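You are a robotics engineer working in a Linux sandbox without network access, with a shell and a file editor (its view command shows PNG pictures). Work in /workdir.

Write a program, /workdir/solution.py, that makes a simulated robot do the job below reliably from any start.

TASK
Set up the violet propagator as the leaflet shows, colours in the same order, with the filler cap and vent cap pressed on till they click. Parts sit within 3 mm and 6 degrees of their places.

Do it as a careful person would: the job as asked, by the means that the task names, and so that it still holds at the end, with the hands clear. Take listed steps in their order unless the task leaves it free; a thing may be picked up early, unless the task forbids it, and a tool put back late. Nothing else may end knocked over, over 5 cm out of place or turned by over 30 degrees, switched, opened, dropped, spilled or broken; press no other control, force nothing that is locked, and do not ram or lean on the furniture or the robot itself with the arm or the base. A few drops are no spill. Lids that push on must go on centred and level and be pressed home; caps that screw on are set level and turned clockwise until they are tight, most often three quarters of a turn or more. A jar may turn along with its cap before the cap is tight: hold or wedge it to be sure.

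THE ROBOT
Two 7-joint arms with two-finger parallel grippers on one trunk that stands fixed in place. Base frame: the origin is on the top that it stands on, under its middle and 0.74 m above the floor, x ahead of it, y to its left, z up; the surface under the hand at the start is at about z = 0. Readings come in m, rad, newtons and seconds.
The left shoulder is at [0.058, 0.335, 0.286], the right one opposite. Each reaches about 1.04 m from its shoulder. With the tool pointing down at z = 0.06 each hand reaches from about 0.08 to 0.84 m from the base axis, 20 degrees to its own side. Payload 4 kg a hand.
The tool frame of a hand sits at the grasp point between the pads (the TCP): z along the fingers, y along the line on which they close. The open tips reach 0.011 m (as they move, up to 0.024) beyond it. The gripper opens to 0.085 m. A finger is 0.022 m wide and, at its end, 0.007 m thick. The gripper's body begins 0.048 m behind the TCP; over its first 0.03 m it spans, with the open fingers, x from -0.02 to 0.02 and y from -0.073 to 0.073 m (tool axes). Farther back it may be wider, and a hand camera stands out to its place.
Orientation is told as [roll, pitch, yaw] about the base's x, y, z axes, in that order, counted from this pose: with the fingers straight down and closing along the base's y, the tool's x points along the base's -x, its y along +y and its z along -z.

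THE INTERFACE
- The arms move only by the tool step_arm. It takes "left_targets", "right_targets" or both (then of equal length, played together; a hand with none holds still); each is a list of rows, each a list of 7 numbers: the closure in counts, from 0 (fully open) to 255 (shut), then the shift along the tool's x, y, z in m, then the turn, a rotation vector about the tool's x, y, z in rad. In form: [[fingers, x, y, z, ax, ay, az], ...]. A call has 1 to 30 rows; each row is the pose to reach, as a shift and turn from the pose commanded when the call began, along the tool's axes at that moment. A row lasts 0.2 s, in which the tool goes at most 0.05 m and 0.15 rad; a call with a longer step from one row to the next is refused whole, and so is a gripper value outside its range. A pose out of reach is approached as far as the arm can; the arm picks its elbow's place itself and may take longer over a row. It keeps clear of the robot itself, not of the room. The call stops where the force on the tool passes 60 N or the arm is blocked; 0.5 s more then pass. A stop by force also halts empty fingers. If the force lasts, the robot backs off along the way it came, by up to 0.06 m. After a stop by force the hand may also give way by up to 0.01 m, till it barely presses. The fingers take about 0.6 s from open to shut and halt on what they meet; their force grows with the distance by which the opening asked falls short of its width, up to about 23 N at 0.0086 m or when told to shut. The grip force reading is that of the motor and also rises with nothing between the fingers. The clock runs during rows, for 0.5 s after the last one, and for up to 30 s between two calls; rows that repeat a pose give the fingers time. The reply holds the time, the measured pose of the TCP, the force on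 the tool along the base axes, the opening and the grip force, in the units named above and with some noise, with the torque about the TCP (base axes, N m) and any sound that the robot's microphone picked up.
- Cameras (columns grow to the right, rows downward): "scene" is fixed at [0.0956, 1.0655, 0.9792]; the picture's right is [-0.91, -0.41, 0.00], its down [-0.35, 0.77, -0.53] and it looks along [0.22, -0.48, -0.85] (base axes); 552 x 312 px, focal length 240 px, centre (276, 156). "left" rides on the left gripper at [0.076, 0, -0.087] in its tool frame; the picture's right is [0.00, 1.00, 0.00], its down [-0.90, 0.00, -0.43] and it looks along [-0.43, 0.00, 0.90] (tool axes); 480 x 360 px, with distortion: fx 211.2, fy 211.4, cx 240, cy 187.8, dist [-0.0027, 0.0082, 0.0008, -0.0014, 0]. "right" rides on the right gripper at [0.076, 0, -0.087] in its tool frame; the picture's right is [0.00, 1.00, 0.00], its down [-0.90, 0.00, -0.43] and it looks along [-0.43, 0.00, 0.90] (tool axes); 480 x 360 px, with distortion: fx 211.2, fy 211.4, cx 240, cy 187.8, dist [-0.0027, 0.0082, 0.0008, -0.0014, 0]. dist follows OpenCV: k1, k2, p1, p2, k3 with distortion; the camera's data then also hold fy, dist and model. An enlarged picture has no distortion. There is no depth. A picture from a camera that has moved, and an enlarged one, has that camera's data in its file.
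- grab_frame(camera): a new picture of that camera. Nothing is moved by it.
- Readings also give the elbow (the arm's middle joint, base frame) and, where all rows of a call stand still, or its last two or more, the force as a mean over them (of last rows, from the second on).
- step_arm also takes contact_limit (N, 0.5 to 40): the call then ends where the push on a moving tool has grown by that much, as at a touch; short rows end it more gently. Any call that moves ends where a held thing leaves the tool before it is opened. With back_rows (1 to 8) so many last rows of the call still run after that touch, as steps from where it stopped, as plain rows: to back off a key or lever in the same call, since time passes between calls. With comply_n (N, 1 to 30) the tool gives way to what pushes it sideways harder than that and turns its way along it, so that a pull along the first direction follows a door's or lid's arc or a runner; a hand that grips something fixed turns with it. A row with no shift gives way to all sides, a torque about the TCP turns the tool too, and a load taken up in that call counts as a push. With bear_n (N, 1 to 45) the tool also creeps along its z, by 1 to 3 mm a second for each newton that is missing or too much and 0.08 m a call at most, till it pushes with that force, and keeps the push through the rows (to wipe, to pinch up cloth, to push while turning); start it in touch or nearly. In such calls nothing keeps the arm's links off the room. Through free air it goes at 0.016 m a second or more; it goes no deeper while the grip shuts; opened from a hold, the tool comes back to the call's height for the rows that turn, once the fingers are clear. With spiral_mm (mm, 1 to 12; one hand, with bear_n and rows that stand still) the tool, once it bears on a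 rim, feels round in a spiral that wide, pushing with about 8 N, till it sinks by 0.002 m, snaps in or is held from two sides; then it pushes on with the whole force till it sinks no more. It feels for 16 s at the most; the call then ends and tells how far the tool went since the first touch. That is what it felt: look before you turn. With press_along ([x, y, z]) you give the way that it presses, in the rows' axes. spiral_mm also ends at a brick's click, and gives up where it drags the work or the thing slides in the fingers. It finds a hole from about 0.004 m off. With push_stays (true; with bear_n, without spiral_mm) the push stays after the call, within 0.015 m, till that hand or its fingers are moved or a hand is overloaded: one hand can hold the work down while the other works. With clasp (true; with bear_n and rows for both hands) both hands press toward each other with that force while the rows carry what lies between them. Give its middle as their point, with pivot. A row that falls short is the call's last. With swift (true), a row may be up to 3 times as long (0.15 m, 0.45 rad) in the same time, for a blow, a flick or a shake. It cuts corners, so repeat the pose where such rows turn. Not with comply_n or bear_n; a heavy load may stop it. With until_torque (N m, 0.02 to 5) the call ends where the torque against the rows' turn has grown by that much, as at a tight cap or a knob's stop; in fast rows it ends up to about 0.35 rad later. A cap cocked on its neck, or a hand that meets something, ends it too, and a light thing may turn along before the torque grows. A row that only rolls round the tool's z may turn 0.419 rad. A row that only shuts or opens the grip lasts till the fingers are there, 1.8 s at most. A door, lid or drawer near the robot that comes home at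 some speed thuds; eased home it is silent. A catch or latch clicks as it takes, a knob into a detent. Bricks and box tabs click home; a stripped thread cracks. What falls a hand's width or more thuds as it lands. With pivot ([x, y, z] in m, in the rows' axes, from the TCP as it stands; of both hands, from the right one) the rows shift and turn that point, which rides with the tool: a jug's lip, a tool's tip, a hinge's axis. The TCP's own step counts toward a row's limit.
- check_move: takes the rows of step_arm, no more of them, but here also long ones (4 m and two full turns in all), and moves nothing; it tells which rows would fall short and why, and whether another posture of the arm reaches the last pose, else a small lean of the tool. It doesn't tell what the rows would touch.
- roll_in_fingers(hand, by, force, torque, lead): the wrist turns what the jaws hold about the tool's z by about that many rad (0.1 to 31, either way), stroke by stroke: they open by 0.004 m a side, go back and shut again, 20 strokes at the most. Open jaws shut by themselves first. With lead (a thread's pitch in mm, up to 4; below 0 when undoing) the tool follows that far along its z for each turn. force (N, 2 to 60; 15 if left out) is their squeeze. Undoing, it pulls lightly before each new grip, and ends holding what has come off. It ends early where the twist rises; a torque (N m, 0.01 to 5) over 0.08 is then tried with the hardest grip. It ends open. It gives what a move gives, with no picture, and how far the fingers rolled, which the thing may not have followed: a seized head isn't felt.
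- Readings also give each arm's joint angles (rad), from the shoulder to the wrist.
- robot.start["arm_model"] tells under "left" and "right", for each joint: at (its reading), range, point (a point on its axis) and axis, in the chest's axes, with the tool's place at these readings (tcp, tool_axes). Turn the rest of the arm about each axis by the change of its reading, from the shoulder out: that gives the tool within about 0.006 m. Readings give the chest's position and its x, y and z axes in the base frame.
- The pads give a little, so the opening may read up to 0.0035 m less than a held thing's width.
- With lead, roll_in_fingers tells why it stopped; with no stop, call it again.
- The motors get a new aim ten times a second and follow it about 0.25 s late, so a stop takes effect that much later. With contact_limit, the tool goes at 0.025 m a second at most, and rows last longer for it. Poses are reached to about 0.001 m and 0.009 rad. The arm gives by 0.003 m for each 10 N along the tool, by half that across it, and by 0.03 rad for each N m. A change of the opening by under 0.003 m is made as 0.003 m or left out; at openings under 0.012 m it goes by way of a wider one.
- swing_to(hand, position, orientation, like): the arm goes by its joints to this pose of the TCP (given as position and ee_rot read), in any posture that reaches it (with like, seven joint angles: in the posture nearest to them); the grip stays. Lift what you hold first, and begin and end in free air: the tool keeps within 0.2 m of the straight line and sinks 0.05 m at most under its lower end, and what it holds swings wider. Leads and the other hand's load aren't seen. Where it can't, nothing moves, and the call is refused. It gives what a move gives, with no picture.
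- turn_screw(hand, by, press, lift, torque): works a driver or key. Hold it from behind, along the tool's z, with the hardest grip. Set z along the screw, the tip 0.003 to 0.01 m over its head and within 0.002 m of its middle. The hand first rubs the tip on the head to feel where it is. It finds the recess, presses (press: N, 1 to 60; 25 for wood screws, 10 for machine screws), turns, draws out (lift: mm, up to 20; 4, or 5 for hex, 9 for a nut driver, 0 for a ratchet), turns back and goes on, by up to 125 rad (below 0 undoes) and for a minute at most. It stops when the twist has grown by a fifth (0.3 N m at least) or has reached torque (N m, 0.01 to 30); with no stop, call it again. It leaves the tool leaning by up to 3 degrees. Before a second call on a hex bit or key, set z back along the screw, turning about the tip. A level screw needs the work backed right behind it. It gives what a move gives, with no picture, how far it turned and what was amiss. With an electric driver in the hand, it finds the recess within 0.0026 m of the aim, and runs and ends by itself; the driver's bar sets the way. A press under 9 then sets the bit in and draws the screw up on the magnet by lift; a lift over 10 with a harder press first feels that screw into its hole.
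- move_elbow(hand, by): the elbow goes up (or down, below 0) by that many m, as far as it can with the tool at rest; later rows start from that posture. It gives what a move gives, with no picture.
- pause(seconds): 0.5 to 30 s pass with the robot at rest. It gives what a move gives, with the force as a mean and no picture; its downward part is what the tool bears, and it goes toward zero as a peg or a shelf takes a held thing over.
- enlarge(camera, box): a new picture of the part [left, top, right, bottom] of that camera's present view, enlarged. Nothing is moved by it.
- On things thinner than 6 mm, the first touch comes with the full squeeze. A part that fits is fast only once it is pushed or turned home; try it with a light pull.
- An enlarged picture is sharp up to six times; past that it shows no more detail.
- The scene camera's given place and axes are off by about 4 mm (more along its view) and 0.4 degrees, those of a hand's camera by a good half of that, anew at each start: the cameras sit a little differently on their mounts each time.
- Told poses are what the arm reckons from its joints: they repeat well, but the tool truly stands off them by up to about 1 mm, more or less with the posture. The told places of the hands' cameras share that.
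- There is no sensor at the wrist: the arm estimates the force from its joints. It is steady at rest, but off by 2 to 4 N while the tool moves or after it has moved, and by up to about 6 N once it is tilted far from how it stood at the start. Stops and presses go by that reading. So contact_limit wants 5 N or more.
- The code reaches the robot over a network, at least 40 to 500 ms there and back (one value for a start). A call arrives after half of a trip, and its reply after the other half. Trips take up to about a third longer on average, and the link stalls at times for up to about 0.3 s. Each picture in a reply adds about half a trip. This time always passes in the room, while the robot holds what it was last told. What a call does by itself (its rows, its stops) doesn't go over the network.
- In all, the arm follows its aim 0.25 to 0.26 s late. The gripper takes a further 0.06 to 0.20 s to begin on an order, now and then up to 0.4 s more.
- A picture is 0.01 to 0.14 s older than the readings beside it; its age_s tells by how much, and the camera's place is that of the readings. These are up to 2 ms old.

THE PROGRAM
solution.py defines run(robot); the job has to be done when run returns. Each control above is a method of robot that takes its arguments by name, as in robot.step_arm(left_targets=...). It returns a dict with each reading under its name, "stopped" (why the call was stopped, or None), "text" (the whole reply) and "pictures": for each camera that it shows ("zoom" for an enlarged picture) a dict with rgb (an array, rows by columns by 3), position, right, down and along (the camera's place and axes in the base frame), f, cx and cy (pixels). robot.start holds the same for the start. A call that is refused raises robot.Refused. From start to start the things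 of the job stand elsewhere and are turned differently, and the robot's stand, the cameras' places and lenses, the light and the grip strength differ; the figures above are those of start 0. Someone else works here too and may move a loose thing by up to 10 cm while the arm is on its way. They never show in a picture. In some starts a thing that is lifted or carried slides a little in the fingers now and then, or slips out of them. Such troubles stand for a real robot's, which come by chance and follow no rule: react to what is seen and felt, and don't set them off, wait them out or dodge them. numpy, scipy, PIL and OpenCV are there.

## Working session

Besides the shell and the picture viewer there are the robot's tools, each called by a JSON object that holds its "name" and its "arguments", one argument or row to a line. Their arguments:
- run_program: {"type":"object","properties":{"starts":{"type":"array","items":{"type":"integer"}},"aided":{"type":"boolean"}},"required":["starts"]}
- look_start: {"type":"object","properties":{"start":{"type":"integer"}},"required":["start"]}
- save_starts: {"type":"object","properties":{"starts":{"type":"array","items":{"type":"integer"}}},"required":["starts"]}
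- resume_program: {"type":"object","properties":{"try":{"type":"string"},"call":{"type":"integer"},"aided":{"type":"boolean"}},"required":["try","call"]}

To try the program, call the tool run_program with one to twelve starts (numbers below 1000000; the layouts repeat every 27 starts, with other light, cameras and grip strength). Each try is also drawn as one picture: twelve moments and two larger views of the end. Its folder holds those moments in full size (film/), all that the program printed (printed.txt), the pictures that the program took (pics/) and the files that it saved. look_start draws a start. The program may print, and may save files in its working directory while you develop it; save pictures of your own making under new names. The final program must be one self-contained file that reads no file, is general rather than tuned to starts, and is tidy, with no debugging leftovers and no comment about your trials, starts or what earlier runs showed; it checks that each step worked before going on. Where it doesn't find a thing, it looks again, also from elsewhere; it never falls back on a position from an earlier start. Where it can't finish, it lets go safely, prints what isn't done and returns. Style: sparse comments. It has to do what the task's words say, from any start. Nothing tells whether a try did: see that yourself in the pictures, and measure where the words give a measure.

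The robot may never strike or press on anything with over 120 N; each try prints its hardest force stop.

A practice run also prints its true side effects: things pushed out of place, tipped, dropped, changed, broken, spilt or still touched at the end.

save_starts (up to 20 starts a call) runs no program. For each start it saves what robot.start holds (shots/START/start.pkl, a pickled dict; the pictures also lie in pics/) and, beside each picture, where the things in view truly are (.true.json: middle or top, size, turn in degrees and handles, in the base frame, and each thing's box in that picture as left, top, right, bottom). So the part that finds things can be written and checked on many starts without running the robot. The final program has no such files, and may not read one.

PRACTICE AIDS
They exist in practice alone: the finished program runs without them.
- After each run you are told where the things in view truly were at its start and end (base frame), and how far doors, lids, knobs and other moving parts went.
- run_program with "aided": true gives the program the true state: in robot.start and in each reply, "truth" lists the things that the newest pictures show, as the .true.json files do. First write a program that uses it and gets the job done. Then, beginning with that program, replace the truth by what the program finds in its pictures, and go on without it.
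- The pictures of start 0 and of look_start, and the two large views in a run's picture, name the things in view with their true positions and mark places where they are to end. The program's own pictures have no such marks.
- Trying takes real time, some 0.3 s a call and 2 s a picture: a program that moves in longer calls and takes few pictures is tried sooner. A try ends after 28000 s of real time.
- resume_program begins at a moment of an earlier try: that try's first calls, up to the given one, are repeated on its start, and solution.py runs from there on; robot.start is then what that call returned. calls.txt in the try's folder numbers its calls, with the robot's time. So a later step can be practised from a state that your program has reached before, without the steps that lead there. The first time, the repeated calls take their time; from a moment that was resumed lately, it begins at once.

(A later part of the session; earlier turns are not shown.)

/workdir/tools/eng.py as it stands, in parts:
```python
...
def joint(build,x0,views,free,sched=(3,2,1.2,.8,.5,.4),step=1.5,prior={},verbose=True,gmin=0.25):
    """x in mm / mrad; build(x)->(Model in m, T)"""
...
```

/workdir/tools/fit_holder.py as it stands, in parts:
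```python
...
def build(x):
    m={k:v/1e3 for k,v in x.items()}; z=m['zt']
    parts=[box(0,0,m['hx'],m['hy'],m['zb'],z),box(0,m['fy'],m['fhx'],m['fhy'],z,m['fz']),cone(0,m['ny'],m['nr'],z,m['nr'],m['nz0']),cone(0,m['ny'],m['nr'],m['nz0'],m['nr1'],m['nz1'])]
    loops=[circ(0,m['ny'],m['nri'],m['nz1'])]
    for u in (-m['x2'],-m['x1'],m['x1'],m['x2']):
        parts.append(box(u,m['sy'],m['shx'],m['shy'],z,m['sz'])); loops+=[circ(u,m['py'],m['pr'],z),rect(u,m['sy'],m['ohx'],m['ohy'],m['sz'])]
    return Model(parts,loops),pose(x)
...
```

View /workdir/v/a.png

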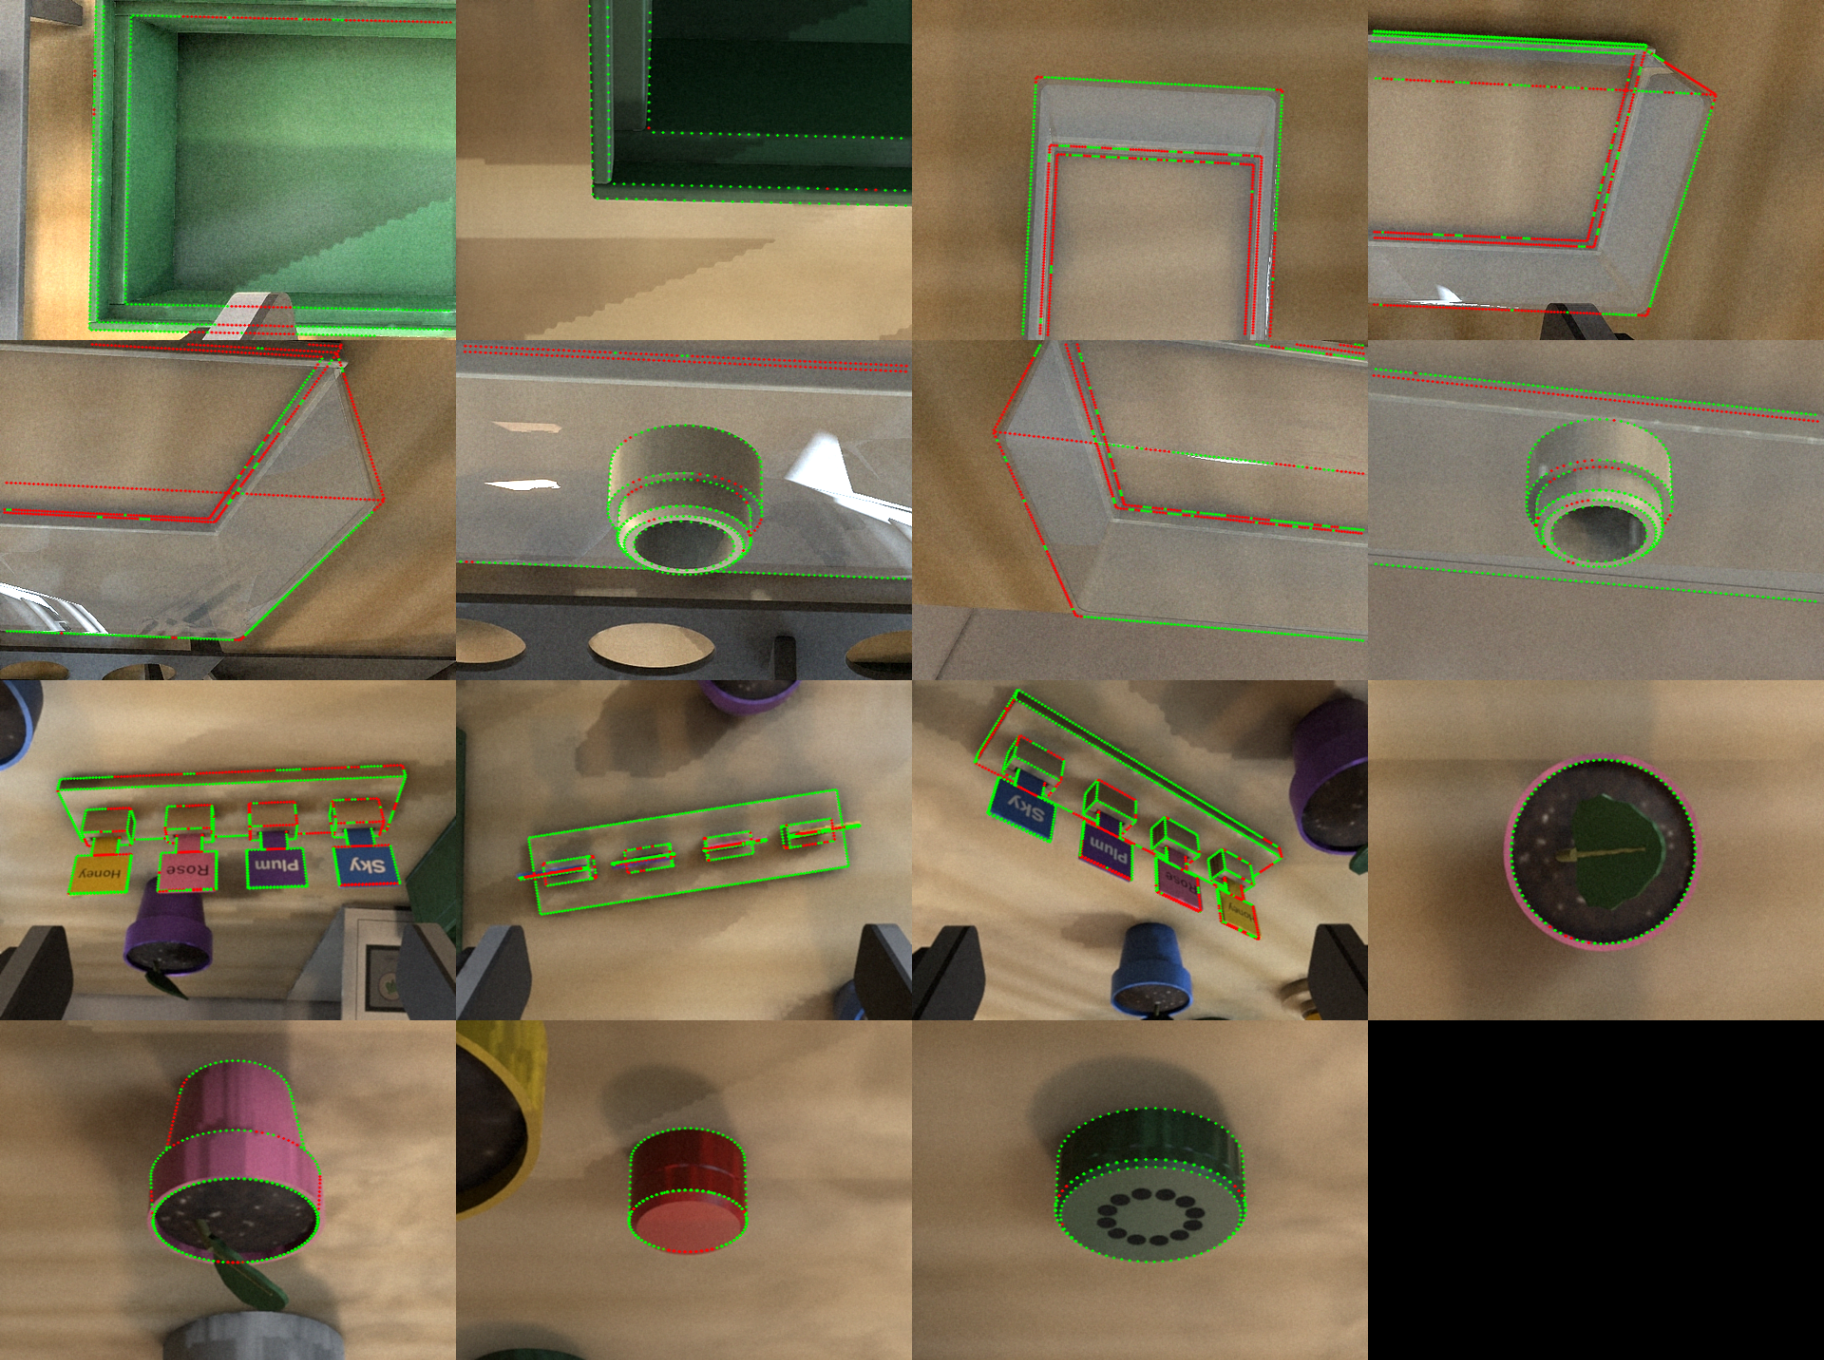

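```bash
cd /workdir
mkdir -p src; cat > src/a_base.py <<'E'
"""Sets up the violet propagator: holder, pots, labels, filler cap, dome, vent cap.

The hand cameras find the parts by colour and then fit their measured shapes to the
edges in the picture. Every part is measured again in the fingers, over its place and
after it is let go. Lengths are metres unless they are scaled by MM.
"""
import itertools

import cv2
import numpy as np
from scipy.spatial.transform import Rotation

MM = 1e-3
UP = np.array([0.0, 0.0, 1.0])
TOOL_DOWN = np.diag([-1.0, 1.0, -1.0])
inv = np.linalg.inv
norm = np.linalg.norm


class Trouble(Exception):
    """A step did not work and has to be taken up again."""


# ---------------------------------------------------------------- geometry

def wrap(angle):
    return (angle + np.pi) % (2 * np.pi) - np.pi


def turn(vector):
    return cv2.Rodrigues(np.array(vector, float))[0]


def turn_of(matrix):
    return Rotation.from_matrix(matrix[:3, :3]).as_rotvec()


def frame(position=(0, 0, 0), rotation=np.eye(3)):
    pose = np.eye(4)
    pose[:3, :3], pose[:3, 3] = rotation, position
    return pose


def twist(step):
    return frame(step[:3], turn(step[3:]))


def flat(x, y, z=0.0, yaw=0.0):
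    return frame((x, y, z), turn(UP * yaw))


def tool(position, yaw, pitch=0.0):
    """A tool pose; a positive pitch points the fingers toward the camera's side."""
    return frame(position, turn(UP * yaw) @ turn((0, pitch, 0)) @ TOOL_DOWN)


def shifted(pose, by):
    return frame(by) @ pose


def apply(pose, points):
    return np.asarray(points) @ pose[:3, :3].T + pose[:3, 3]


def yaw_of(pose):
    return np.arctan2(-pose[0, 1], pose[1, 1])


def tilt_of(pose):
    return np.arccos(np.clip(pose[2, 2], -1, 1))


def gap(a, b):
    return norm(a[:3, 3] - b[:3, 3])


# ---------------------------------------------------------------- shapes

def rect(x, y, half_x, half_y, z):
    return np.array([[x + i * half_x, y + j * half_y, z]
                     for i, j in ((-1, -1), (1, -1), (1, 1), (-1, 1))]) * MM


def ring(x, y, radius, z):
    angle = np.arange(32) * np.pi / 16
    return np.c_[x + radius * np.cos(angle), y + radius * np.sin(angle), np.full(32, z)] * MM


class Solid:
    """A convex body between two outlines."""

    def __init__(self, low, high):
        n = len(low)
        i = np.arange(n)
        j = (i + 1) % n
        self.corners = v = np.vstack([low, high])
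        normals = np.vstack([np.cross(v[j] - v[i], v[i + n] - v[i]),
                             np.cross(v[1] - v[0], v[n // 2] - v[0]),
                             np.cross(v[n + 1] - v[n], v[n + n // 2] - v[n])])
        on_face = np.vstack([low, low[:1], high[:1]])
        normals /= norm(normals, axis=1)[:, None]
        self.normals = normals * np.sign(np.sum(normals * (on_face - v.mean(0)), 1))[:, None]
        self.offsets = np.sum(self.normals * on_face, 1)
        # Per edge: its two corners and its two faces.
        self.edges = np.vstack([np.c_[i, j, i, np.full(n, n)],
                                np.c_[i + n, j + n, i, np.full(n, n + 1)],
                                np.c_[j, j + n, i, j]])

    def hides(self, eye, points, grow=-0.1 * MM):
        rate = (points - eye) @ self.normals.T
        cross = (self.offsets + grow - self.normals @ eye) / np.where(rate == 0, 1e-12, rate)
        return np.where(rate < 0, cross, 0).max(1) < np.where(rate >= 0, cross, 1).min(1)


def box(x, y, half_x, half_y, low, high):
    return Solid(rect(x, y, half_x, half_y, low), rect(x, y, half_x, half_y, high))


def cone(x, y, low_radius, low, high_radius, high):
    return Solid(ring(x, y, low_radius, low), ring(x, y, high_radius, high))


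class Shape:
    """Solids, with lines drawn on their upper faces and patches of another colour."""

    def __init__(self, solids, lines=(), patches=(), bulk=None, glass=()):
        self.solids, self.glass, self.patches = list(solids), list(glass), list(patches)
        self.bulk = list(bulk or self.solids + self.glass)
        rows = [np.hstack([s.corners[s.edges[:, 0]], s.corners[s.edges[:, 1]],
                           s.normals[s.edges[:, 2]], s.normals[s.edges[:, 3]]])
                for s in self.solids + self.glass]
        for line in list(lines) + self.patches:
            up = np.tile(UP, (len(line), 1))
            rows.append(np.hstack([line, np.roll(line, -1, 0), up, -up]))
        self.start, self.end, self.face_a, self.face_b = np.hsplit(np.vstack(rows), 4)
        corners = np.vstack([s.corners for s in self.solids + self.glass])
        self.low, self.high = corners.min(0), corners.max(0)
        self.middle = (self.low + self.high) / 2
        self.boxes = np.array([[s.corners.min(0), s.corners.max(0)] for s in self.bulk])
        self.skin = np.vstack([self.skin_of(s) for s in self.bulk])

    @staticmethod
    def skin_of(solid, step=3 * MM):
        low, high = solid.corners.min(0), solid.corners.max(0)
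        axes = [np.linspace(a, b, int((b - a) / step) + 2) for a, b in zip(low, high)]
        grid = np.stack(np.meshgrid(*axes), -1).reshape(-1, 3)
        depth = (grid @ solid.normals.T - solid.offsets).max(1)
        return np.vstack([grid[(depth < 1e-6) & (depth > -0.7 * step)], solid.corners])

    def edge_points(self, eye, step):
        """Points on the edges that can be seen from eye, with the edges' directions."""
        sight = eye - self.start
        front_a, front_b = np.sum(self.face_a * sight, 1) > 0, np.sum(self.face_b * sight, 1) > 0
        crease = np.sum(self.face_a * self.face_b, 1) < 0.9
        shown = np.flatnonzero((front_a != front_b) | (front_a & front_b & crease))
        span = (self.end - self.start)[shown]
        count = np.maximum(1, np.round(norm(span, axis=1) / step)).astype(int)
        part = np.concatenate([(np.arange(n) + 0.5) / n for n in count])
        span = np.repeat(span, count, 0)
        points = np.repeat(self.start[shown], count, 0) + span * part[:, None]
        seen = np.ones(len(points), bool)
        for solid in self.solids:
            seen &= ~solid.hides(eye, points)
        return points[seen], span[seen] / norm(span[seen], axis=1)[:, None]


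# The kit, in mm. The trough's white plate and the holder's slots are on their -y sides.
ORDER = ("pink", "blue", "yellow", "purple")
PLACES_X = (-118, -48, 48, 118)
HOLE_Y, SLOT_Y, FILLER_Y = 14, -36.1, -34

TROUGH = Shape([box(0, 0, 168, 60, 0, 48)],
               [rect(0, 0, 165.5, 57.4, 48)],
               bulk=[box(0, y, 168, 4, 0, 48) for y in (-56, 56)]
               + [box(x, 0, 4, 60, 0, 48) for x in (-164, 164)])
HOLDER = Shape([box(0, 0, 159, 50.9, 36.5, 40), box(0, 14, 3.8, 17.6, 40, 67.8),
                cone(0, FILLER_Y, 8, 40, 8, 46.7), cone(0, FILLER_Y, 8, 46.7, 6.9, 48.3)]
               + [box(x, SLOT_Y, 9.5, 4.6, 40, 52.1) for x in PLACES_X],
               [ring(0, FILLER_Y, 4.4, 48.3)] + [rect(x, SLOT_Y, 6.6, 1.6, 52.1) for x in PLACES_X],
               [ring(x, HOLE_Y, 23.8, 40) for x in PLACES_X],
               bulk=[box(0, 0, 159, 51, 0, 40), box(0, 14, 4, 18, 40, 68),
                     cone(0, FILLER_Y, 8, 40, 8, 48.5)]
               + [box(x, SLOT_Y, 9.5, 4.6, 40, 52) for x in PLACES_X])
POT = Shape([cone(0, 0, 18.1, 0, 23, 33), cone(0, 0, 26, 33, 26, 48)],
            patches=[ring(0, 0, 24.4, 48)],
            bulk=[cone(0, 0, 18.1, 0, 23, 33), cone(0, 0, 26, 33, 26, 48), cone(0, 0, 22, 48, 22, 74)])
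LABEL = Shape([Solid(rect(0, 0, 4, 1, 0), rect(0, 0, 6, 1, 2.5)),
               box(0, 0, 6, 1, 2.5, 24), box(0, 0, 13, 1, 24, 44)])
STAND = Shape([box(0, 0, 80, 20, 0, 8)] + [box(x, 0, 11, 5.5, 8, 22) for x in (-60, -20, 20, 60)])
FILLER = Shape([cone(0, 0, 11.8, 0, 11.8, 14.6), cone(0, 0, 11.8, 14.6, 10.5, 16)])
VENT = Shape([cone(0, 0, 19, 0, 19, 12), cone(0, 0, 19, 12, 18, 13)])
NECK = Shape([cone(0, 0, 17, 75.3, 17, 87.3), cone(0, 0, 14.5, 87.3, 14.5, 93.8),
              cone(0, 0, 14.5, 93.8, 13, 95.3)], [ring(0, 0, 10.9, 95.3)])
DOME = Shape(NECK.solids, [ring(0, 0, 10.9, 95.3)],
             glass=[box(0, 0, 164, 56, 0, 2),
                    Solid(rect(0, 0, 162, 54.9, 4), rect(0, 0, 159.8, 52.1, 73.5))])


# ---------------------------------------------------------------- the hand

MOUNT = frame((0.076, 0, -0.0874), np.array([[0, -0.9024, -0.431], [1, 0, 0], [0, -0.431, 0.9024]]))
OPEN = 85.2 * MM


def tip_reach(width):
    """How far the finger tips stand beyond the TCP."""
    return min(24, np.sqrt(57.1 ** 2 - (width / MM / 2 - 4.9) ** 2) - 32) * MM


def hand_boxes(width):
    """The gripper as boxes in the tool frame; the first nine show in its own camera."""
    half, tip = width / MM / 2, tip_reach(width) / MM
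    finger = [(11, half, half + 6.5, tip - 37, tip), (13.5, half + 6, half + 12, tip - 37, tip - 7),
              (19, half, half + 14, tip - 60, tip - 34), (15, half, half + 30, tip - 62, tip - 41)]
    boxes = [[(-x, min(s * a, s * b), low), (x, max(s * a, s * b), high)]
             for x, a, b, low, high in finger for s in (-1, 1)]
    span = 60 + 0.3 * half
    boxes += [[(-20, -span, -95), (20, span, -48)],
              [(-15, -half / 2 - 48, -60), (15, half / 2 + 48, max(-47, tip - 60))],
              [(-38, -42, -170), (38, 42, -95)], [(-57, -20, -116), (-30, 20, -76)],
              [(60, -17, -118), (102, 17, -79)], [(30, -47, -168), (84, 47, -138)]]
    return np.array(boxes) * MM


def box_distance(points, boxes):
    """The least distance from points to boxes, negative inside."""
    if not len(points):
        return np.inf
    out = np.abs(points[:, None] - boxes.mean(1)) - (boxes[:, 1] - boxes[:, 0]) / 2
    return (norm(np.maximum(out, 0), axis=2) + np.minimum(out.max(2), 0)).min()
E
cat > src/b_arm.py <<'E'


# ---------------------------------------------------------------- the arms

class Kinematics:
    UPPER, FORE, HAND = 0.4208, 0.3143, 0.3095

    def __init__(self, model, chest):
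        self.rest, self.range = np.array(model["at"]), np.array(model["range"])
        self.points, self.axes = np.array(model["point"]) + chest, np.array(model["axis"])
        self.axes /= norm(self.axes, axis=1)[:, None]
        rotation = Rotation.from_matrix(np.array(model["tool_axes"]).T).as_matrix()
        self.tcp = frame(np.array(model["tcp"]) + chest, rotation)
        self.side = -np.sign(self.axes[0, 2])
        self.shoulder = np.r_[self.points[0, :2], self.points[1, 2]]

    def forward(self, joints):
        """The tool's pose, with a point on and the axis of each joint."""
        rotation, shift, points, axes = np.eye(3), np.zeros(3), [], []
        for point, axis, angle in zip(self.points, self.axes, joints - self.rest):
            points.append(rotation @ point + shift)
            axes.append(rotation @ axis)
            step = turn(axes[-1] * angle)
            rotation, shift = step @ rotation, step @ (shift - points[-1]) + points[-1]
        return frame(shift, rotation) @ self.tcp, np.array(points), np.array(axes)

    def posture(self, pose, margin=0.05):
        """Joint angles that reach pose with the elbow up, or None."""
        finger = pose[:3, 2]
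        wrist = pose[:3, 3] - finger * self.HAND - self.shoulder
        far = norm(wrist)
        if not 0.24 < far < self.UPPER + self.FORE - 0.008:
            return None
        joints = np.zeros(7)
        joints[0] = -self.side * np.arctan2(wrist[1], wrist[0])
        joints[1] = np.arccos(wrist[2] / far) - np.arccos(
            (far ** 2 + self.UPPER ** 2 - self.FORE ** 2) / (2 * far * self.UPPER))
        joints[3] = np.arccos((far ** 2 - self.UPPER ** 2 - self.FORE ** 2) / (2 * self.UPPER * self.FORE))
        axes = self.forward(joints)[2]
        fore = axes[4] * self.side
        roll = np.arctan2(finger @ axes[5], finger @ np.cross(axes[5], fore))
        bend = np.arccos(np.clip(finger @ fore, -1, 1))
        if abs(roll) > np.pi / 2:
            roll, bend = wrap(roll + np.pi), -bend
        joints[4:6] = roll * self.side, bend
        now, _, axes = self.forward(joints)
        joints[6] = np.arctan2(np.cross(now[:3, 0], pose[:3, 0]) @ axes[6], now[:3, 0] @ pose[:3, 0])
        free = [0, 1, 3, 4, 5, 6]
        for _ in range(12):
            now, points, axes = self.forward(joints)
            error = np.r_[pose[:3, 3] - now[:3, 3], 0.3 * turn_of(pose @ inv(now))]
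            if norm(error) < 1 * MM:
                joints = wrap(joints)
                inside = (joints > self.range[:, 0] + margin) & (joints < self.range[:, 1] - margin)
                return joints if inside.all() else None
            slope = np.vstack([np.cross(axes, now[:3, 3] - points).T, 0.3 * axes.T])[:, free]
            joints[free] += np.linalg.solve(slope.T @ slope + 1e-4 * np.eye(6), slope.T @ error)
        return None

    def spine(self, joints):
        """Points along the links, from the foot to the hand."""
        pose, points, _ = self.forward(joints)
        knots = [self.shoulder * (1, 1, 0), self.shoulder, points[3], points[5],
                 pose[:3, 3] - 0.15 * pose[:3, 2]]
        return np.vstack([np.linspace(a, b, 10) for a, b in zip(knots, knots[1:])])

    def bearing(self, position):
        return np.arctan2(position[1] - self.shoulder[1], position[0] - self.shoulder[0])

    def around(self, bearing, radius, z):
        return np.r_[self.shoulder[:2] + radius * np.array([np.cos(bearing), np.sin(bearing)]), z]
E
cat > tools/tail_survey.py <<'E'

import pickle
def run(robot):
    st=robot.start; last=[st]; log=[]
    K={h:Kinematics(st['arm_model'][h],np.array(st['chest position'])) for h in ('left','right')}
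    def swing(h,T):
        q=K[h].posture(T)
        if q is None: print('no posture',h,T[:3,3]); return False
        try: r=robot.swing_to(hand=h,position=T[:3,3].tolist(),orientation=Rotation.from_matrix(T[:3,:3]@TOOL_DOWN).as_euler('xyz').tolist(),like=q.tolist())
        except robot.Refused as e: print('refused',h,T[:3,3],e); return False
        if r['stopped']: print(r['stopped'])
        last[0]=r; return True
    def shot(h,box=[0,0,480,360]):
        p=robot.enlarge(camera=h,box=box)['pictures']['zoom']; p['hand']=h; p['joints']={k:last[0][k+'_joint angles'] for k in K}; log.append(p)
    q7=st['right_joint angles'][6]
    swing('right',tool(K['right'].around(0,0.22,0.45),-np.sign(q7)*np.pi/2))
    L=K['left']
    for pitch,azs in ((-0.1,(-65,-25,15,55,95)),(0.75,(95,63,31,-1,-33,-65))):
        for a in np.radians(azs):
            if swing('left',tool(L.around(a,0.33,0.36),a+np.pi,pitch)): shot('left')
    pickle.dump((st['arm_model'],st['chest position'],log),open('survey.pkl','wb'))
E
cat src/a_base.py src/b_arm.py tools/tail_survey.py > solution.py; python3 -c "
import time; t=time.time()
from solution import *
print(time.time()-t, [len(s.skin) for s in (TROUGH,HOLDER,POT,LABEL,DOME)])"
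```

```text
0.7133095264434814 [12768, 12742, 2112, 312, 21968]
```

{"name": "run_program", "arguments": {
  "starts": [0,4,7,9,12,16,21,23,24,25]
}}

```text
start 0: the program ran to its end; ended at 46 s after 23 calls; force stops 0; side effects: none; picture: runs/011_start0/film.png
truly, at the start (base frame, m): water trough middle [0.247, 0.51, 0.024], turned -179.0 degrees; pot holder middle [0.458, 0.791, 0.034], turned -1.0 degrees; pink pot middle [0.317, 0.257, 0.037], turned 30.0 degrees; pink plant label middle [0.42, 0.192, 0.03], turned -99.0 degrees; blue pot middle [0.631, 0.157, 0.037], turned -62.0 degrees; blue plant label middle [0.433, 0.271, 0.03], turned -99.0 degrees; yellow pot middle [0.311, 0.352, 0.037], turned -43.0 degrees; yellow plant label middle [0.414, 0.152, 0.03], turned -99.0 degrees; purple pot middle [0.198, 0.349, 0.037], turned -34.0 degrees; purple plant label middle [0.425, 0.231, 0.03], turned -99.0 degrees; clear dome middle [0.253, 0.963, 0.048], turned -8.0 degrees; filler cap middle [0.248, 0.742, 0.008], turned -116.0 degrees; vent cap middle [0.415, 0.691, 0.007], turned -111.0 degrees; propagator leaflet middle [0.596, 0.506, 0.133], turned -94.0 degrees; hanger hook middle [0.395, 0.015, 0.071], turned -90.0 degrees; hook block middle [0.395, 0.015, 0.01], turned -90.0 degrees
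truly, at the end (base frame, m): water trough middle [0.247, 0.51, 0.024], turned -179.0 degrees; pot holder middle [0.458, 0.791, 0.034], turned -1.0 degrees; pink pot middle [0.317, 0.257, 0.037], turned 30.0 degrees; blue pot middle [0.631, 0.157, 0.037], turned -62.0 degrees; blue plant label middle [0.433, 0.271, 0.03], turned -99.0 degrees; yellow pot middle [0.311, 0.352, 0.037], turned -43.0 degrees; yellow plant label middle [0.414, 0.152, 0.03], turned -99.0 degrees; purple pot middle [0.198, 0.349, 0.037], turned -34.0 degrees; purple plant label middle [0.425, 0.231, 0.03], turned -99.0 degrees; clear dome middle [0.253, 0.963, 0.048], turned -8.0 degrees; filler cap middle [0.248, 0.742, 0.008], turned -116.0 degrees; vent cap middle [0.415, 0.691, 0.007], turned -111.0 degrees; ant moat middle [0.285, 0.015, 0.013], turned -90.0 degrees; hanger hook middle [0.395, 0.015, 0.071], turned -90.0 degrees; hook block middle [0.395, 0.015, 0.01], turned -90.0 degrees; perch ring middle [0.36, -0.145, 0.006], turned -90.0 degrees

start 4: the program ran to its end; ended at 38 s after 23 calls; force stops 0; side effects: none; picture: runs/011_start4/film.png
truly, at the start (base frame, m): water trough middle [0.307, 0.647, 0.024], turned -90.0 degrees; pot holder middle [0.222, 0.92, 0.034], turned 3.0 degrees; pink pot middle [0.154, 0.376, 0.037], turned 88.0 degrees; pink plant label middle [0.332, 0.296, 0.03], turned -81.0 degrees; blue pot middle [0.468, 0.323, 0.037], turned -23.0 degrees; blue plant label middle [0.32, 0.375, 0.03], turned -81.0 degrees; yellow pot middle [0.146, 0.653, 0.037], turned -4.0 degrees; yellow plant label middle [0.338, 0.256, 0.03], turned -81.0 degrees; purple pot middle [0.202, 0.289, 0.037], turned -63.0 degrees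; purple plant label middle [0.325, 0.335, 0.03], turned -81.0 degrees; clear dome middle [0.17, 1.086, 0.048], turned 167.0 degrees; filler cap middle [0.192, 0.819, 0.008], turned 47.0 degrees; vent cap middle [0.01, 0.656, 0.007], turned 63.0 degrees; propagator leaflet middle [0.486, 0.614, 0.133], turned -89.0 degrees; hanger hook middle [0.295, 0.115, 0.071], turned -90.0 degrees; hook block middle [0.295, 0.115, 0.01], turned -90.0 degrees
truly, at the end (base frame, m): water trough middle [0.307, 0.647, 0.024], turned -90.0 degrees; pot holder middle [0.222, 0.92, 0.034], turned 3.0 degrees; pink pot middle [0.154, 0.376, 0.037], turned 88.0 degrees; pink plant label middle [0.332, 0.296, 0.03], turned -81.0 degrees; blue pot middle [0.468, 0.323, 0.037], turned -23.0 degrees; blue plant label middle [0.32, 0.375, 0.03], turned -81.0 degrees; yellow pot middle [0.146, 0.653, 0.037], turned -4.0 degrees; yellow plant label middle [0.338, 0.256, 0.03], turned -81.0 degrees; purple pot middle [0.202, 0.289, 0.037], turned -63.0 degrees; purple plant label middle [0.325, 0.335, 0.03], turned -81.0 degrees; clear dome middle [0.17, 1.086, 0.048], turned 167.0 degrees; filler cap middle [0.192, 0.819, 0.008], turned 47.0 degrees; vent cap middle [0.01, 0.656, 0.007], turned 63.0 degrees; hanger hook middle [0.295, 0.115, 0.071], turned -90.0 degrees; ant moat middle [0.185, 0.115, 0.013], turned -90.0 degrees; perch ring middle [0.26, -0.045, 0.006], turned -90.0 degrees

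start 7: the program ran to its end; ended at 36 s after 23 calls; force stops 0; side effects: none; picture: runs/011_start7/film.png
truly, at the start (base frame, m): water trough middle [0.444, 0.561, 0.024], turned -91.0 degrees; pot holder middle [0.214, 0.713, 0.034], turned 55.0 degrees; pink pot middle [0.276, 0.319, 0.037], turned 88.0 degrees; pink plant label middle [0.428, 0.271, 0.03], turned -83.0 degrees; blue pot middle [0.564, 0.224, 0.037], turned 35.0 degrees; blue plant label middle [0.419, 0.35, 0.03], turned -83.0 degrees; yellow pot middle [0.152, 0.261, 0.037], turned 55.0 degrees; yellow plant label middle [0.433, 0.231, 0.03], turned -83.0 degrees; purple pot middle [0.299, 0.22, 0.037], turned -61.0 degrees; purple plant label middle [0.422, 0.311, 0.03], turned -83.0 degrees; clear dome middle [0.481, 1.019, 0.048], turned 7.0 degrees; filler cap middle [0.174, 0.376, 0.008], turned -101.0 degrees; vent cap middle [0.319, 0.457, 0.007], turned 109.0 degrees; hanger hook middle [0.395, 0.015, 0.071], turned -90.0 degrees; propagator leaflet middle [0.63, 0.532, 0.133], turned -93.0 degrees; hook block middle [0.395, 0.015, 0.01], turned -90.0 degrees
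truly, at the end (base frame, m): water trough middle [0.444, 0.561, 0.024], turned -91.0 degrees; pot holder middle [0.214, 0.713, 0.034], turned 55.0 degrees; pink pot middle [0.276, 0.319, 0.037], turned 88.0 degrees; pink plant label middle [0.428, 0.271, 0.03], turned -83.0 degrees; blue pot middle [0.564, 0.224, 0.037], turned 35.0 degrees; blue plant label middle [0.419, 0.35, 0.03], turned -83.0 degrees; yellow pot middle [0.152, 0.261, 0.037], turned 55.0 degrees; yellow plant label middle [0.433, 0.231, 0.03], turned -83.0 degrees; purple pot middle [0.299, 0.22, 0.037], turned -61.0 degrees; purple plant label middle [0.422, 0.311, 0.03], turned -83.0 degrees; clear dome middle [0.481, 1.019, 0.048], turned 7.0 degrees; filler cap middle [0.174, 0.376, 0.008], turned -101.0 degrees; vent cap middle [0.319, 0.457, 0.007], turned 109.0 degrees; ant moat middle [0.285, 0.015, 0.013], turned -90.0 degrees; hanger hook middle [0.395, 0.015, 0.071], turned -90.0 degrees; hook block middle [0.395, 0.015, 0.01], turned -90.0 degrees

start 9: the program ran to its end; ended at 40 s after 23 calls; force stops 0; side effects: none; picture: runs/011_start9/film.png
truly, at the start (base frame, m): water trough middle [0.33, 0.65, 0.024], turned -94.0 degrees; pot holder middle [0.193, 0.924, 0.034], turned -4.0 degrees; pink pot middle [0.166, 0.33, 0.037], turned -63.0 degrees; pink plant label middle [0.36, 0.342, 0.03], turned -78.0 degrees; blue pot middle [0.188, 0.43, 0.037], turned -157.0 degrees; blue plant label middle [0.344, 0.421, 0.03], turned -78.0 degrees; yellow pot middle [0.474, 0.341, 0.037], turned -173.0 degrees; yellow plant label middle [0.368, 0.303, 0.03], turned -78.0 degrees; purple pot middle [0.231, 0.231, 0.037], turned -176.0 degrees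; purple plant label middle [0.351, 0.381, 0.03], turned -78.0 degrees; clear dome middle [0.372, 1.081, 0.048], turned 8.0 degrees; filler cap middle [0.139, 0.586, 0.008], turned -100.0 degrees; vent cap middle [0.192, 0.516, 0.007], turned 164.0 degrees; propagator leaflet middle [0.537, 0.653, 0.133], turned -90.0 degrees; hanger hook middle [0.295, 0.115, 0.071], turned -90.0 degrees; perch ring middle [0.26, -0.045, 0.006], turned -90.0 degrees
truly, at the end (base frame, m): water trough middle [0.33, 0.65, 0.024], turned -94.0 degrees; pot holder middle [0.193, 0.924, 0.034], turned -4.0 degrees; pink pot middle [0.166, 0.33, 0.037], turned -63.0 degrees; pink plant label middle [0.36, 0.342, 0.03], turned -78.0 degrees; blue pot middle [0.188, 0.43, 0.037], turned -157.0 degrees; blue plant label middle [0.344, 0.421, 0.03], turned -78.0 degrees; yellow pot middle [0.474, 0.341, 0.037], turned -173.0 degrees; yellow plant label middle [0.368, 0.303, 0.03], turned -78.0 degrees; purple pot middle [0.231, 0.231, 0.037], turned -176.0 degrees; purple plant label middle [0.351, 0.381, 0.03], turned -78.0 degrees; clear dome middle [0.372, 1.081, 0.048], turned 8.0 degrees; filler cap middle [0.139, 0.586, 0.008], turned -100.0 degrees; vent cap middle [0.192, 0.516, 0.007], turned 164.0 degrees; hanger hook middle [0.295, 0.115, 0.071], turned -90.0 degrees; ant moat middle [0.185, 0.115, 0.013], turned -90.0 degrees; perch ring middle [0.26, -0.045, 0.006], turned -90.0 degrees

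start 12: the program ran to its end; ended at 47 s after 23 calls; force stops 0; side effects: none; picture: runs/011_start12/film.png
truly, at the start (base frame, m): water trough middle [0.317, 0.059, 0.024], turned -134.0 degrees; pot holder middle [0.455, 0.272, 0.034], turned -41.0 degrees; pink pot middle [-0.036, -0.095, 0.037], turned -160.0 degrees; blue pot middle [0.053, -0.147, 0.037], turned -90.0 degrees; yellow pot middle [0.206, -0.395, 0.037], turned 105.0 degrees; purple pot middle [-0.019, -0.242, 0.037], turned 132.0 degrees; clear dome middle [0.627, 0.299, 0.048], turned -46.0 degrees; filler cap middle [0.172, 0.057, 0.008], turned -91.0 degrees; vent cap middle [0.261, 0.219, 0.007], turned -15.0 degrees; propagator leaflet middle [0.433, -0.138, 0.133], turned -140.0 degrees; label stand middle [0.115, -0.194, 0.011], turned -138.0 degrees
truly, at the end (base frame, m): water trough middle [0.317, 0.059, 0.024], turned -134.0 degrees; pot holder middle [0.455, 0.272, 0.034], turned -41.0 degrees; pink pot middle [-0.036, -0.095, 0.037], turned -160.0 degrees; pink plant label middle [0.101, -0.208, 0.03], turned -138.0 degrees; blue pot middle [0.053, -0.147, 0.037], turned -90.0 degrees; blue plant label middle [0.16, -0.155, 0.03], turned -138.0 degrees; yellow pot middle [0.206, -0.395, 0.037], turned 105.0 degrees; yellow plant label middle [0.071, -0.235, 0.03], turned -138.0 degrees; purple pot middle [-0.019, -0.242, 0.037], turned 132.0 degrees; purple plant label middle [0.13, -0.181, 0.03], turned -138.0 degrees; clear dome middle [0.627, 0.299, 0.048], turned -46.0 degrees; filler cap middle [0.172, 0.057, 0.008], turned -91.0 degrees; vent cap middle [0.261, 0.219, 0.007], turned -15.0 degrees; propagator leaflet middle [0.433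, -0.138, 0.133], turned -140.0 degrees; label stand middle [0.115, -0.194, 0.011], turned -138.0 degrees

start 16: the program ran to its end; ended at 38 s after 23 calls; force stops 0; side effects: none; picture: runs/011_start16/film.png
truly, at the start (base frame, m): water trough middle [0.447, 0.552, 0.024], turned -92.0 degrees; pot holder middle [0.33, 0.799, 0.034], turned 2.0 degrees; pink pot middle [0.285, 0.689, 0.037], turned 131.0 degrees; pink plant label middle [0.469, 0.202, 0.03], turned -119.0 degrees; blue pot middle [0.308, 0.321, 0.037], turned -146.0 degrees; blue plant label middle [0.507, 0.272, 0.03], turned -119.0 degrees; yellow pot middle [0.306, 0.432, 0.037], turned -79.0 degrees; yellow plant label middle [0.449, 0.167, 0.03], turned -119.0 degrees; purple pot middle [0.583, 0.199, 0.037], turned 162.0 degrees; purple plant label middle [0.487, 0.238, 0.03], turned -119.0 degrees; clear dome middle [0.296, 0.978, 0.048], turned 8.0 degrees; filler cap middle [0.15, 0.653, 0.008], turned 10.0 degrees; vent cap middle [0.204, 0.477, 0.007], turned 75.0 degrees; hanger hook middle [0.395, 0.015, 0.071], turned -90.0 degrees; hook block middle [0.395, 0.015, 0.01], turned -90.0 degrees; ant moat middle [0.285, 0.015, 0.013], turned -90.0 degrees
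truly, at the end (base frame, m): water trough middle [0.447, 0.552, 0.024], turned -92.0 degrees; pot holder middle [0.33, 0.799, 0.034], turned 2.0 degrees; pink pot middle [0.285, 0.689, 0.037], turned 131.0 degrees; pink plant label middle [0.469, 0.202, 0.03], turned -119.0 degrees; blue pot middle [0.308, 0.321, 0.037], turned -146.0 degrees; yellow pot middle [0.306, 0.432, 0.037], turned -79.0 degrees; yellow plant label middle [0.449, 0.167, 0.03], turned -119.0 degrees; purple pot middle [0.583, 0.199, 0.037], turned 162.0 degrees; purple plant label middle [0.487, 0.238, 0.03], turned -119.0 degrees; clear dome middle [0.296, 0.978, 0.048], turned 8.0 degrees; filler cap middle [0.15, 0.653, 0.008], turned 10.0 degrees; vent cap middle [0.204, 0.477, 0.007], turned 75.0 degrees; ant moat middle [0.285, 0.015, 0.013], turned -90.0 degrees; hanger hook middle [0.395, 0.015, 0.071], turned -90.0 degrees; hook block middle [0.395, 0.015, 0.01], turned -90.0 degrees; perch ring middle [0.36, -0.145, 0.006], turned -90.0 degrees

start 21: the program ran to its end; ended at 37 s after 23 calls; force stops 0; side effects: none; picture: runs/011_start21/film.png
truly, at the start (base frame, m): water trough middle [0.452, 0.142, 0.024], turned -92.0 degrees; pot holder middle [0.362, 0.389, 0.034], turned 1.0 degrees; pink pot middle [0.616, -0.189, 0.037], turned -68.0 degrees; pink plant label middle [0.468, -0.142, 0.03], turned -60.0 degrees; blue pot middle [0.242, -0.166, 0.037], turned 61.0 degrees; blue plant label middle [0.428, -0.072, 0.03], turned -60.0 degrees; yellow pot middle [0.224, 0.086, 0.037], turned 107.0 degrees; yellow plant label middle [0.488, -0.176, 0.03], turned -60.0 degrees; purple pot middle [0.173, -0.069, 0.037], turned -150.0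 degrees; purple plant label middle [0.447, -0.107, 0.03], turned -60.0 degrees; clear dome middle [0.32, 0.594, 0.048], turned 157.0 degrees; filler cap middle [0.341, 0.073, 0.008], turned -72.0 degrees; vent cap middle [0.31, 0.191, 0.007], turned 53.0 degrees; label stand middle [0.457, -0.125, 0.011], turned -60.0 degrees; propagator leaflet middle [0.631, 0.15, 0.133], turned -90.0 degrees; hanger hook middle [0.395, -0.385, 0.071], turned -90.0 degrees
truly, at the end (base frame, m): water trough middle [0.452, 0.142, 0.024], turned -92.0 degrees; pot holder middle [0.362, 0.389, 0.034], turned 1.0 degrees; pink pot middle [0.616, -0.189, 0.037], turned -68.0 degrees; pink plant label middle [0.468, -0.142, 0.03], turned -60.0 degrees; blue pot middle [0.242, -0.166, 0.037], turned 61.0 degrees; blue plant label middle [0.428, -0.072, 0.03], turned -60.0 degrees; yellow pot middle [0.224, 0.086, 0.037], turned 107.0 degrees; yellow plant label middle [0.488, -0.176, 0.03], turned -60.0 degrees; purple pot middle [0.173, -0.069, 0.037], turned -150.0 degrees; purple plant label middle [0.447, -0.107, 0.03], turned -60.0 degrees; clear dome middle [0.32, 0.594, 0.048], turned 157.0 degrees; filler cap middle [0.341, 0.073, 0.008], turned -72.0 degrees; vent cap middle [0.31, 0.191, 0.007], turned 53.0 degrees; hanger hook middle [0.395, -0.385, 0.071], turned -90.0 degrees; ant moat middle [0.285, -0.385, 0.013], turned -90.0 degrees
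truly, parts that move: door lever turns from 0 (shut) to 40 (open) degrees: -0 at the start, -0 to -0 on the way, -0 at the end

start 23: the program ran to its end; ended at 36 s after 23 calls; force stops 0; side effects: none; picture: runs/011_start23/film.png
truly, at the start (base frame, m): water trough middle [0.345, 0.547, 0.024], turned -89.0 degrees; pot holder middle [0.362, 0.842, 0.034], turned -7.0 degrees; pink pot middle [0.184, 0.501, 0.037], turned 156.0 degrees; pink plant label middle [0.332, 0.259, 0.03], turned -75.0 degrees; blue pot middle [0.196, 0.396, 0.037], turned -101.0 degrees; blue plant label middle [0.311, 0.336, 0.03], turned -75.0 degrees; yellow pot middle [0.179, 0.291, 0.037], turned -13.0 degrees; yellow plant label middle [0.342, 0.22, 0.03], turned -75.0 degrees; purple pot middle [0.308, 0.094, 0.037], turned 16.0 degrees; purple plant label middle [0.321, 0.297, 0.03], turned -75.0 degrees; clear dome middle [0.373, 1.005, 0.048], turned 4.0 degrees; filler cap middle [0.087, 0.516, 0.008], turned -21.0 degrees; vent cap middle [0.096, 0.635, 0.007], turned 35.0 degrees; hanger hook middle [0.295, 0.015, 0.071], turned -90.0 degrees; hook block middle [0.295, 0.015, 0.01], turned -90.0 degrees; ant moat middle [0.185, 0.015, 0.013], turned -90.0 degrees
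truly, at the end (base frame, m): water trough middle [0.345, 0.547, 0.024], turned -89.0 degrees; pot holder middle [0.362, 0.842, 0.034], turned -7.0 degrees; pink pot middle [0.184, 0.501, 0.037], turned 156.0 degrees; pink plant label middle [0.332, 0.259, 0.03], turned -75.0 degrees; blue pot middle [0.196, 0.396, 0.037], turned -101.0 degrees; blue plant label middle [0.311, 0.336, 0.03], turned -75.0 degrees; yellow pot middle [0.179, 0.291, 0.037], turned -13.0 degrees; purple pot middle [0.308, 0.094, 0.037], turned 16.0 degrees; purple plant label middle [0.321, 0.297, 0.03], turned -75.0 degrees; clear dome middle [0.373, 1.005, 0.048], turned 4.0 degrees; filler cap middle [0.087, 0.516, 0.008], turned -21.0 degrees; vent cap middle [0.096, 0.635, 0.007], turned 35.0 degrees; hanger hook middle [0.295, 0.015, 0.071], turned -90.0 degrees; ant moat middle [0.185, 0.015, 0.013], turned -90.0 degrees; hook block middle [0.295, 0.015, 0.01], turned -90.0 degrees; perch ring middle [0.26, -0.145, 0.006], turned -90.0 degrees

start 24: the program ran to its end; ended at 38 s after 23 calls; force stops 0; side effects: none; picture: runs/011_start24/film.png
truly, at the start (base frame, m): water trough middle [0.347, 0.552, 0.024], turned -87.0 degrees; pot holder middle [0.219, 0.807, 0.034], turned -176.0 degrees; pink pot middle [0.232, 0.329, 0.037], turned 11.0 degrees; pink plant label middle [0.311, 0.242, 0.03], turned -95.0 degrees; blue pot middle [0.045, 0.235, 0.037], turned 3.0 degrees; blue plant label middle [0.318, 0.322, 0.03], turned -95.0 degrees; yellow pot middle [0.192, 0.202, 0.037], turned 101.0 degrees; yellow plant label middle [0.307, 0.202, 0.03], turned -95.0 degrees; purple pot middle [0.434, 0.25, 0.037], turned 164.0 degrees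; purple plant label middle [0.313, 0.282, 0.03], turned -95.0 degrees; clear dome middle [0.174, 1.007, 0.048], turned -27.0 degrees; vent cap middle [0.188, 0.526, 0.007], turned 25.0 degrees; propagator leaflet middle [0.531, 0.55, 0.133], turned -90.0 degrees; hanger hook middle [0.295, 0.015, 0.071], turned -90.0 degrees; hook block middle [0.295, 0.015, 0.01], turned -90.0 degrees; ant moat middle [0.185, 0.015, 0.013], turned -90.0 degrees
truly, at the end (base frame, m): water trough middle [0.347, 0.552, 0.024], turned -87.0 degrees; pot holder middle [0.219, 0.807, 0.034], turned -176.0 degrees; pink pot middle [0.232, 0.329, 0.037], turned 11.0 degrees; pink plant label middle [0.311, 0.242, 0.03], turned -95.0 degrees; blue pot middle [0.045, 0.235, 0.037], turned 3.0 degrees; blue plant label middle [0.318, 0.322, 0.03], turned -95.0 degrees; yellow pot middle [0.192, 0.202, 0.037], turned 101.0 degrees; yellow plant label middle [0.307, 0.202, 0.03], turned -95.0 degrees; purple pot middle [0.434, 0.25, 0.037], turned 164.0 degrees; purple plant label middle [0.313, 0.282, 0.03], turned -95.0 degrees; clear dome middle [0.174, 1.007, 0.048], turned -27.0 degrees; filler cap middle [0.111, 0.644, 0.008], turned -5.0 degrees; vent cap middle [0.188, 0.526, 0.007], turned 25.0 degrees; hanger hook middle [0.295, 0.015, 0.071], turned -90.0 degrees; ant moat middle [0.185, 0.015, 0.013], turned -90.0 degrees; hook block middle [0.295, 0.015, 0.01], turned -90.0 degrees

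start 25: the program ran to its end; ended at 43 s after 23 calls; force stops 0; side effects: none; picture: runs/011_start25/film.png
truly, at the start (base frame, m): water trough middle [0.441, 0.348, 0.024], turned -94.0 degrees; pot holder middle [0.162, 0.505, 0.034], turned -179.0 degrees; pink pot middle [0.207, 0.341, 0.037], turned -11.0 degrees; pink plant label middle [0.479, 0.034, 0.03], turned -106.0 degrees; blue pot middle [0.425, -0.087, 0.037], turned -33.0 degrees; blue plant label middle [0.5, 0.111, 0.03], turned -106.0 degrees; yellow pot middle [0.259, 0.101, 0.037], turned 34.0 degrees; yellow plant label middle [0.468, -0.004, 0.03], turned -106.0 degrees; purple pot middle [0.224, -0.016, 0.037], turned 90.0 degrees; purple plant label middle [0.488, 0.073, 0.03], turned -106.0 degrees; clear dome middle [0.334, 0.774, 0.048], turned -162.0 degrees; filler cap middle [0.192, 0.189, 0.008], turned -119.0 degrees; vent cap middle [0.322, 0.212, 0.007], turned 59.0 degrees; propagator leaflet middle [0.626, 0.367, 0.133], turned -90.0 degrees; label stand middle [0.483, 0.054, 0.011], turned -106.0 degrees; hanger hook middle [0.395, -0.185, 0.071], turned -90.0 degrees
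truly, at the end (base frame, m): water trough middle [0.441, 0.348, 0.024], turned -94.0 degrees; pot holder middle [0.162, 0.505, 0.034], turned -179.0 degrees; pink pot middle [0.207, 0.341, 0.037], turned -11.0 degrees; pink plant label middle [0.479, 0.034, 0.03], turned -106.0 degrees; blue pot middle [0.425, -0.087, 0.037], turned -33.0 degrees; blue plant label middle [0.5, 0.111, 0.03], turned -106.0 degrees; yellow pot middle [0.259, 0.101, 0.037], turned 34.0 degrees; yellow plant label middle [0.468, -0.004, 0.03], turned -106.0 degrees; purple pot middle [0.224, -0.016, 0.037], turned 90.0 degrees; purple plant label middle [0.488, 0.073, 0.03], turned -106.0 degrees; clear dome middle [0.334, 0.774, 0.048], turned -162.0 degrees; filler cap middle [0.192, 0.189, 0.008], turned -119.0 degrees; vent cap middle [0.322, 0.212, 0.007], turned 59.0 degrees; ant moat middle [0.285, -0.185, 0.013], turned -90.0 degrees; hanger hook middle [0.395, -0.185, 0.071], turned -90.0 degrees
```

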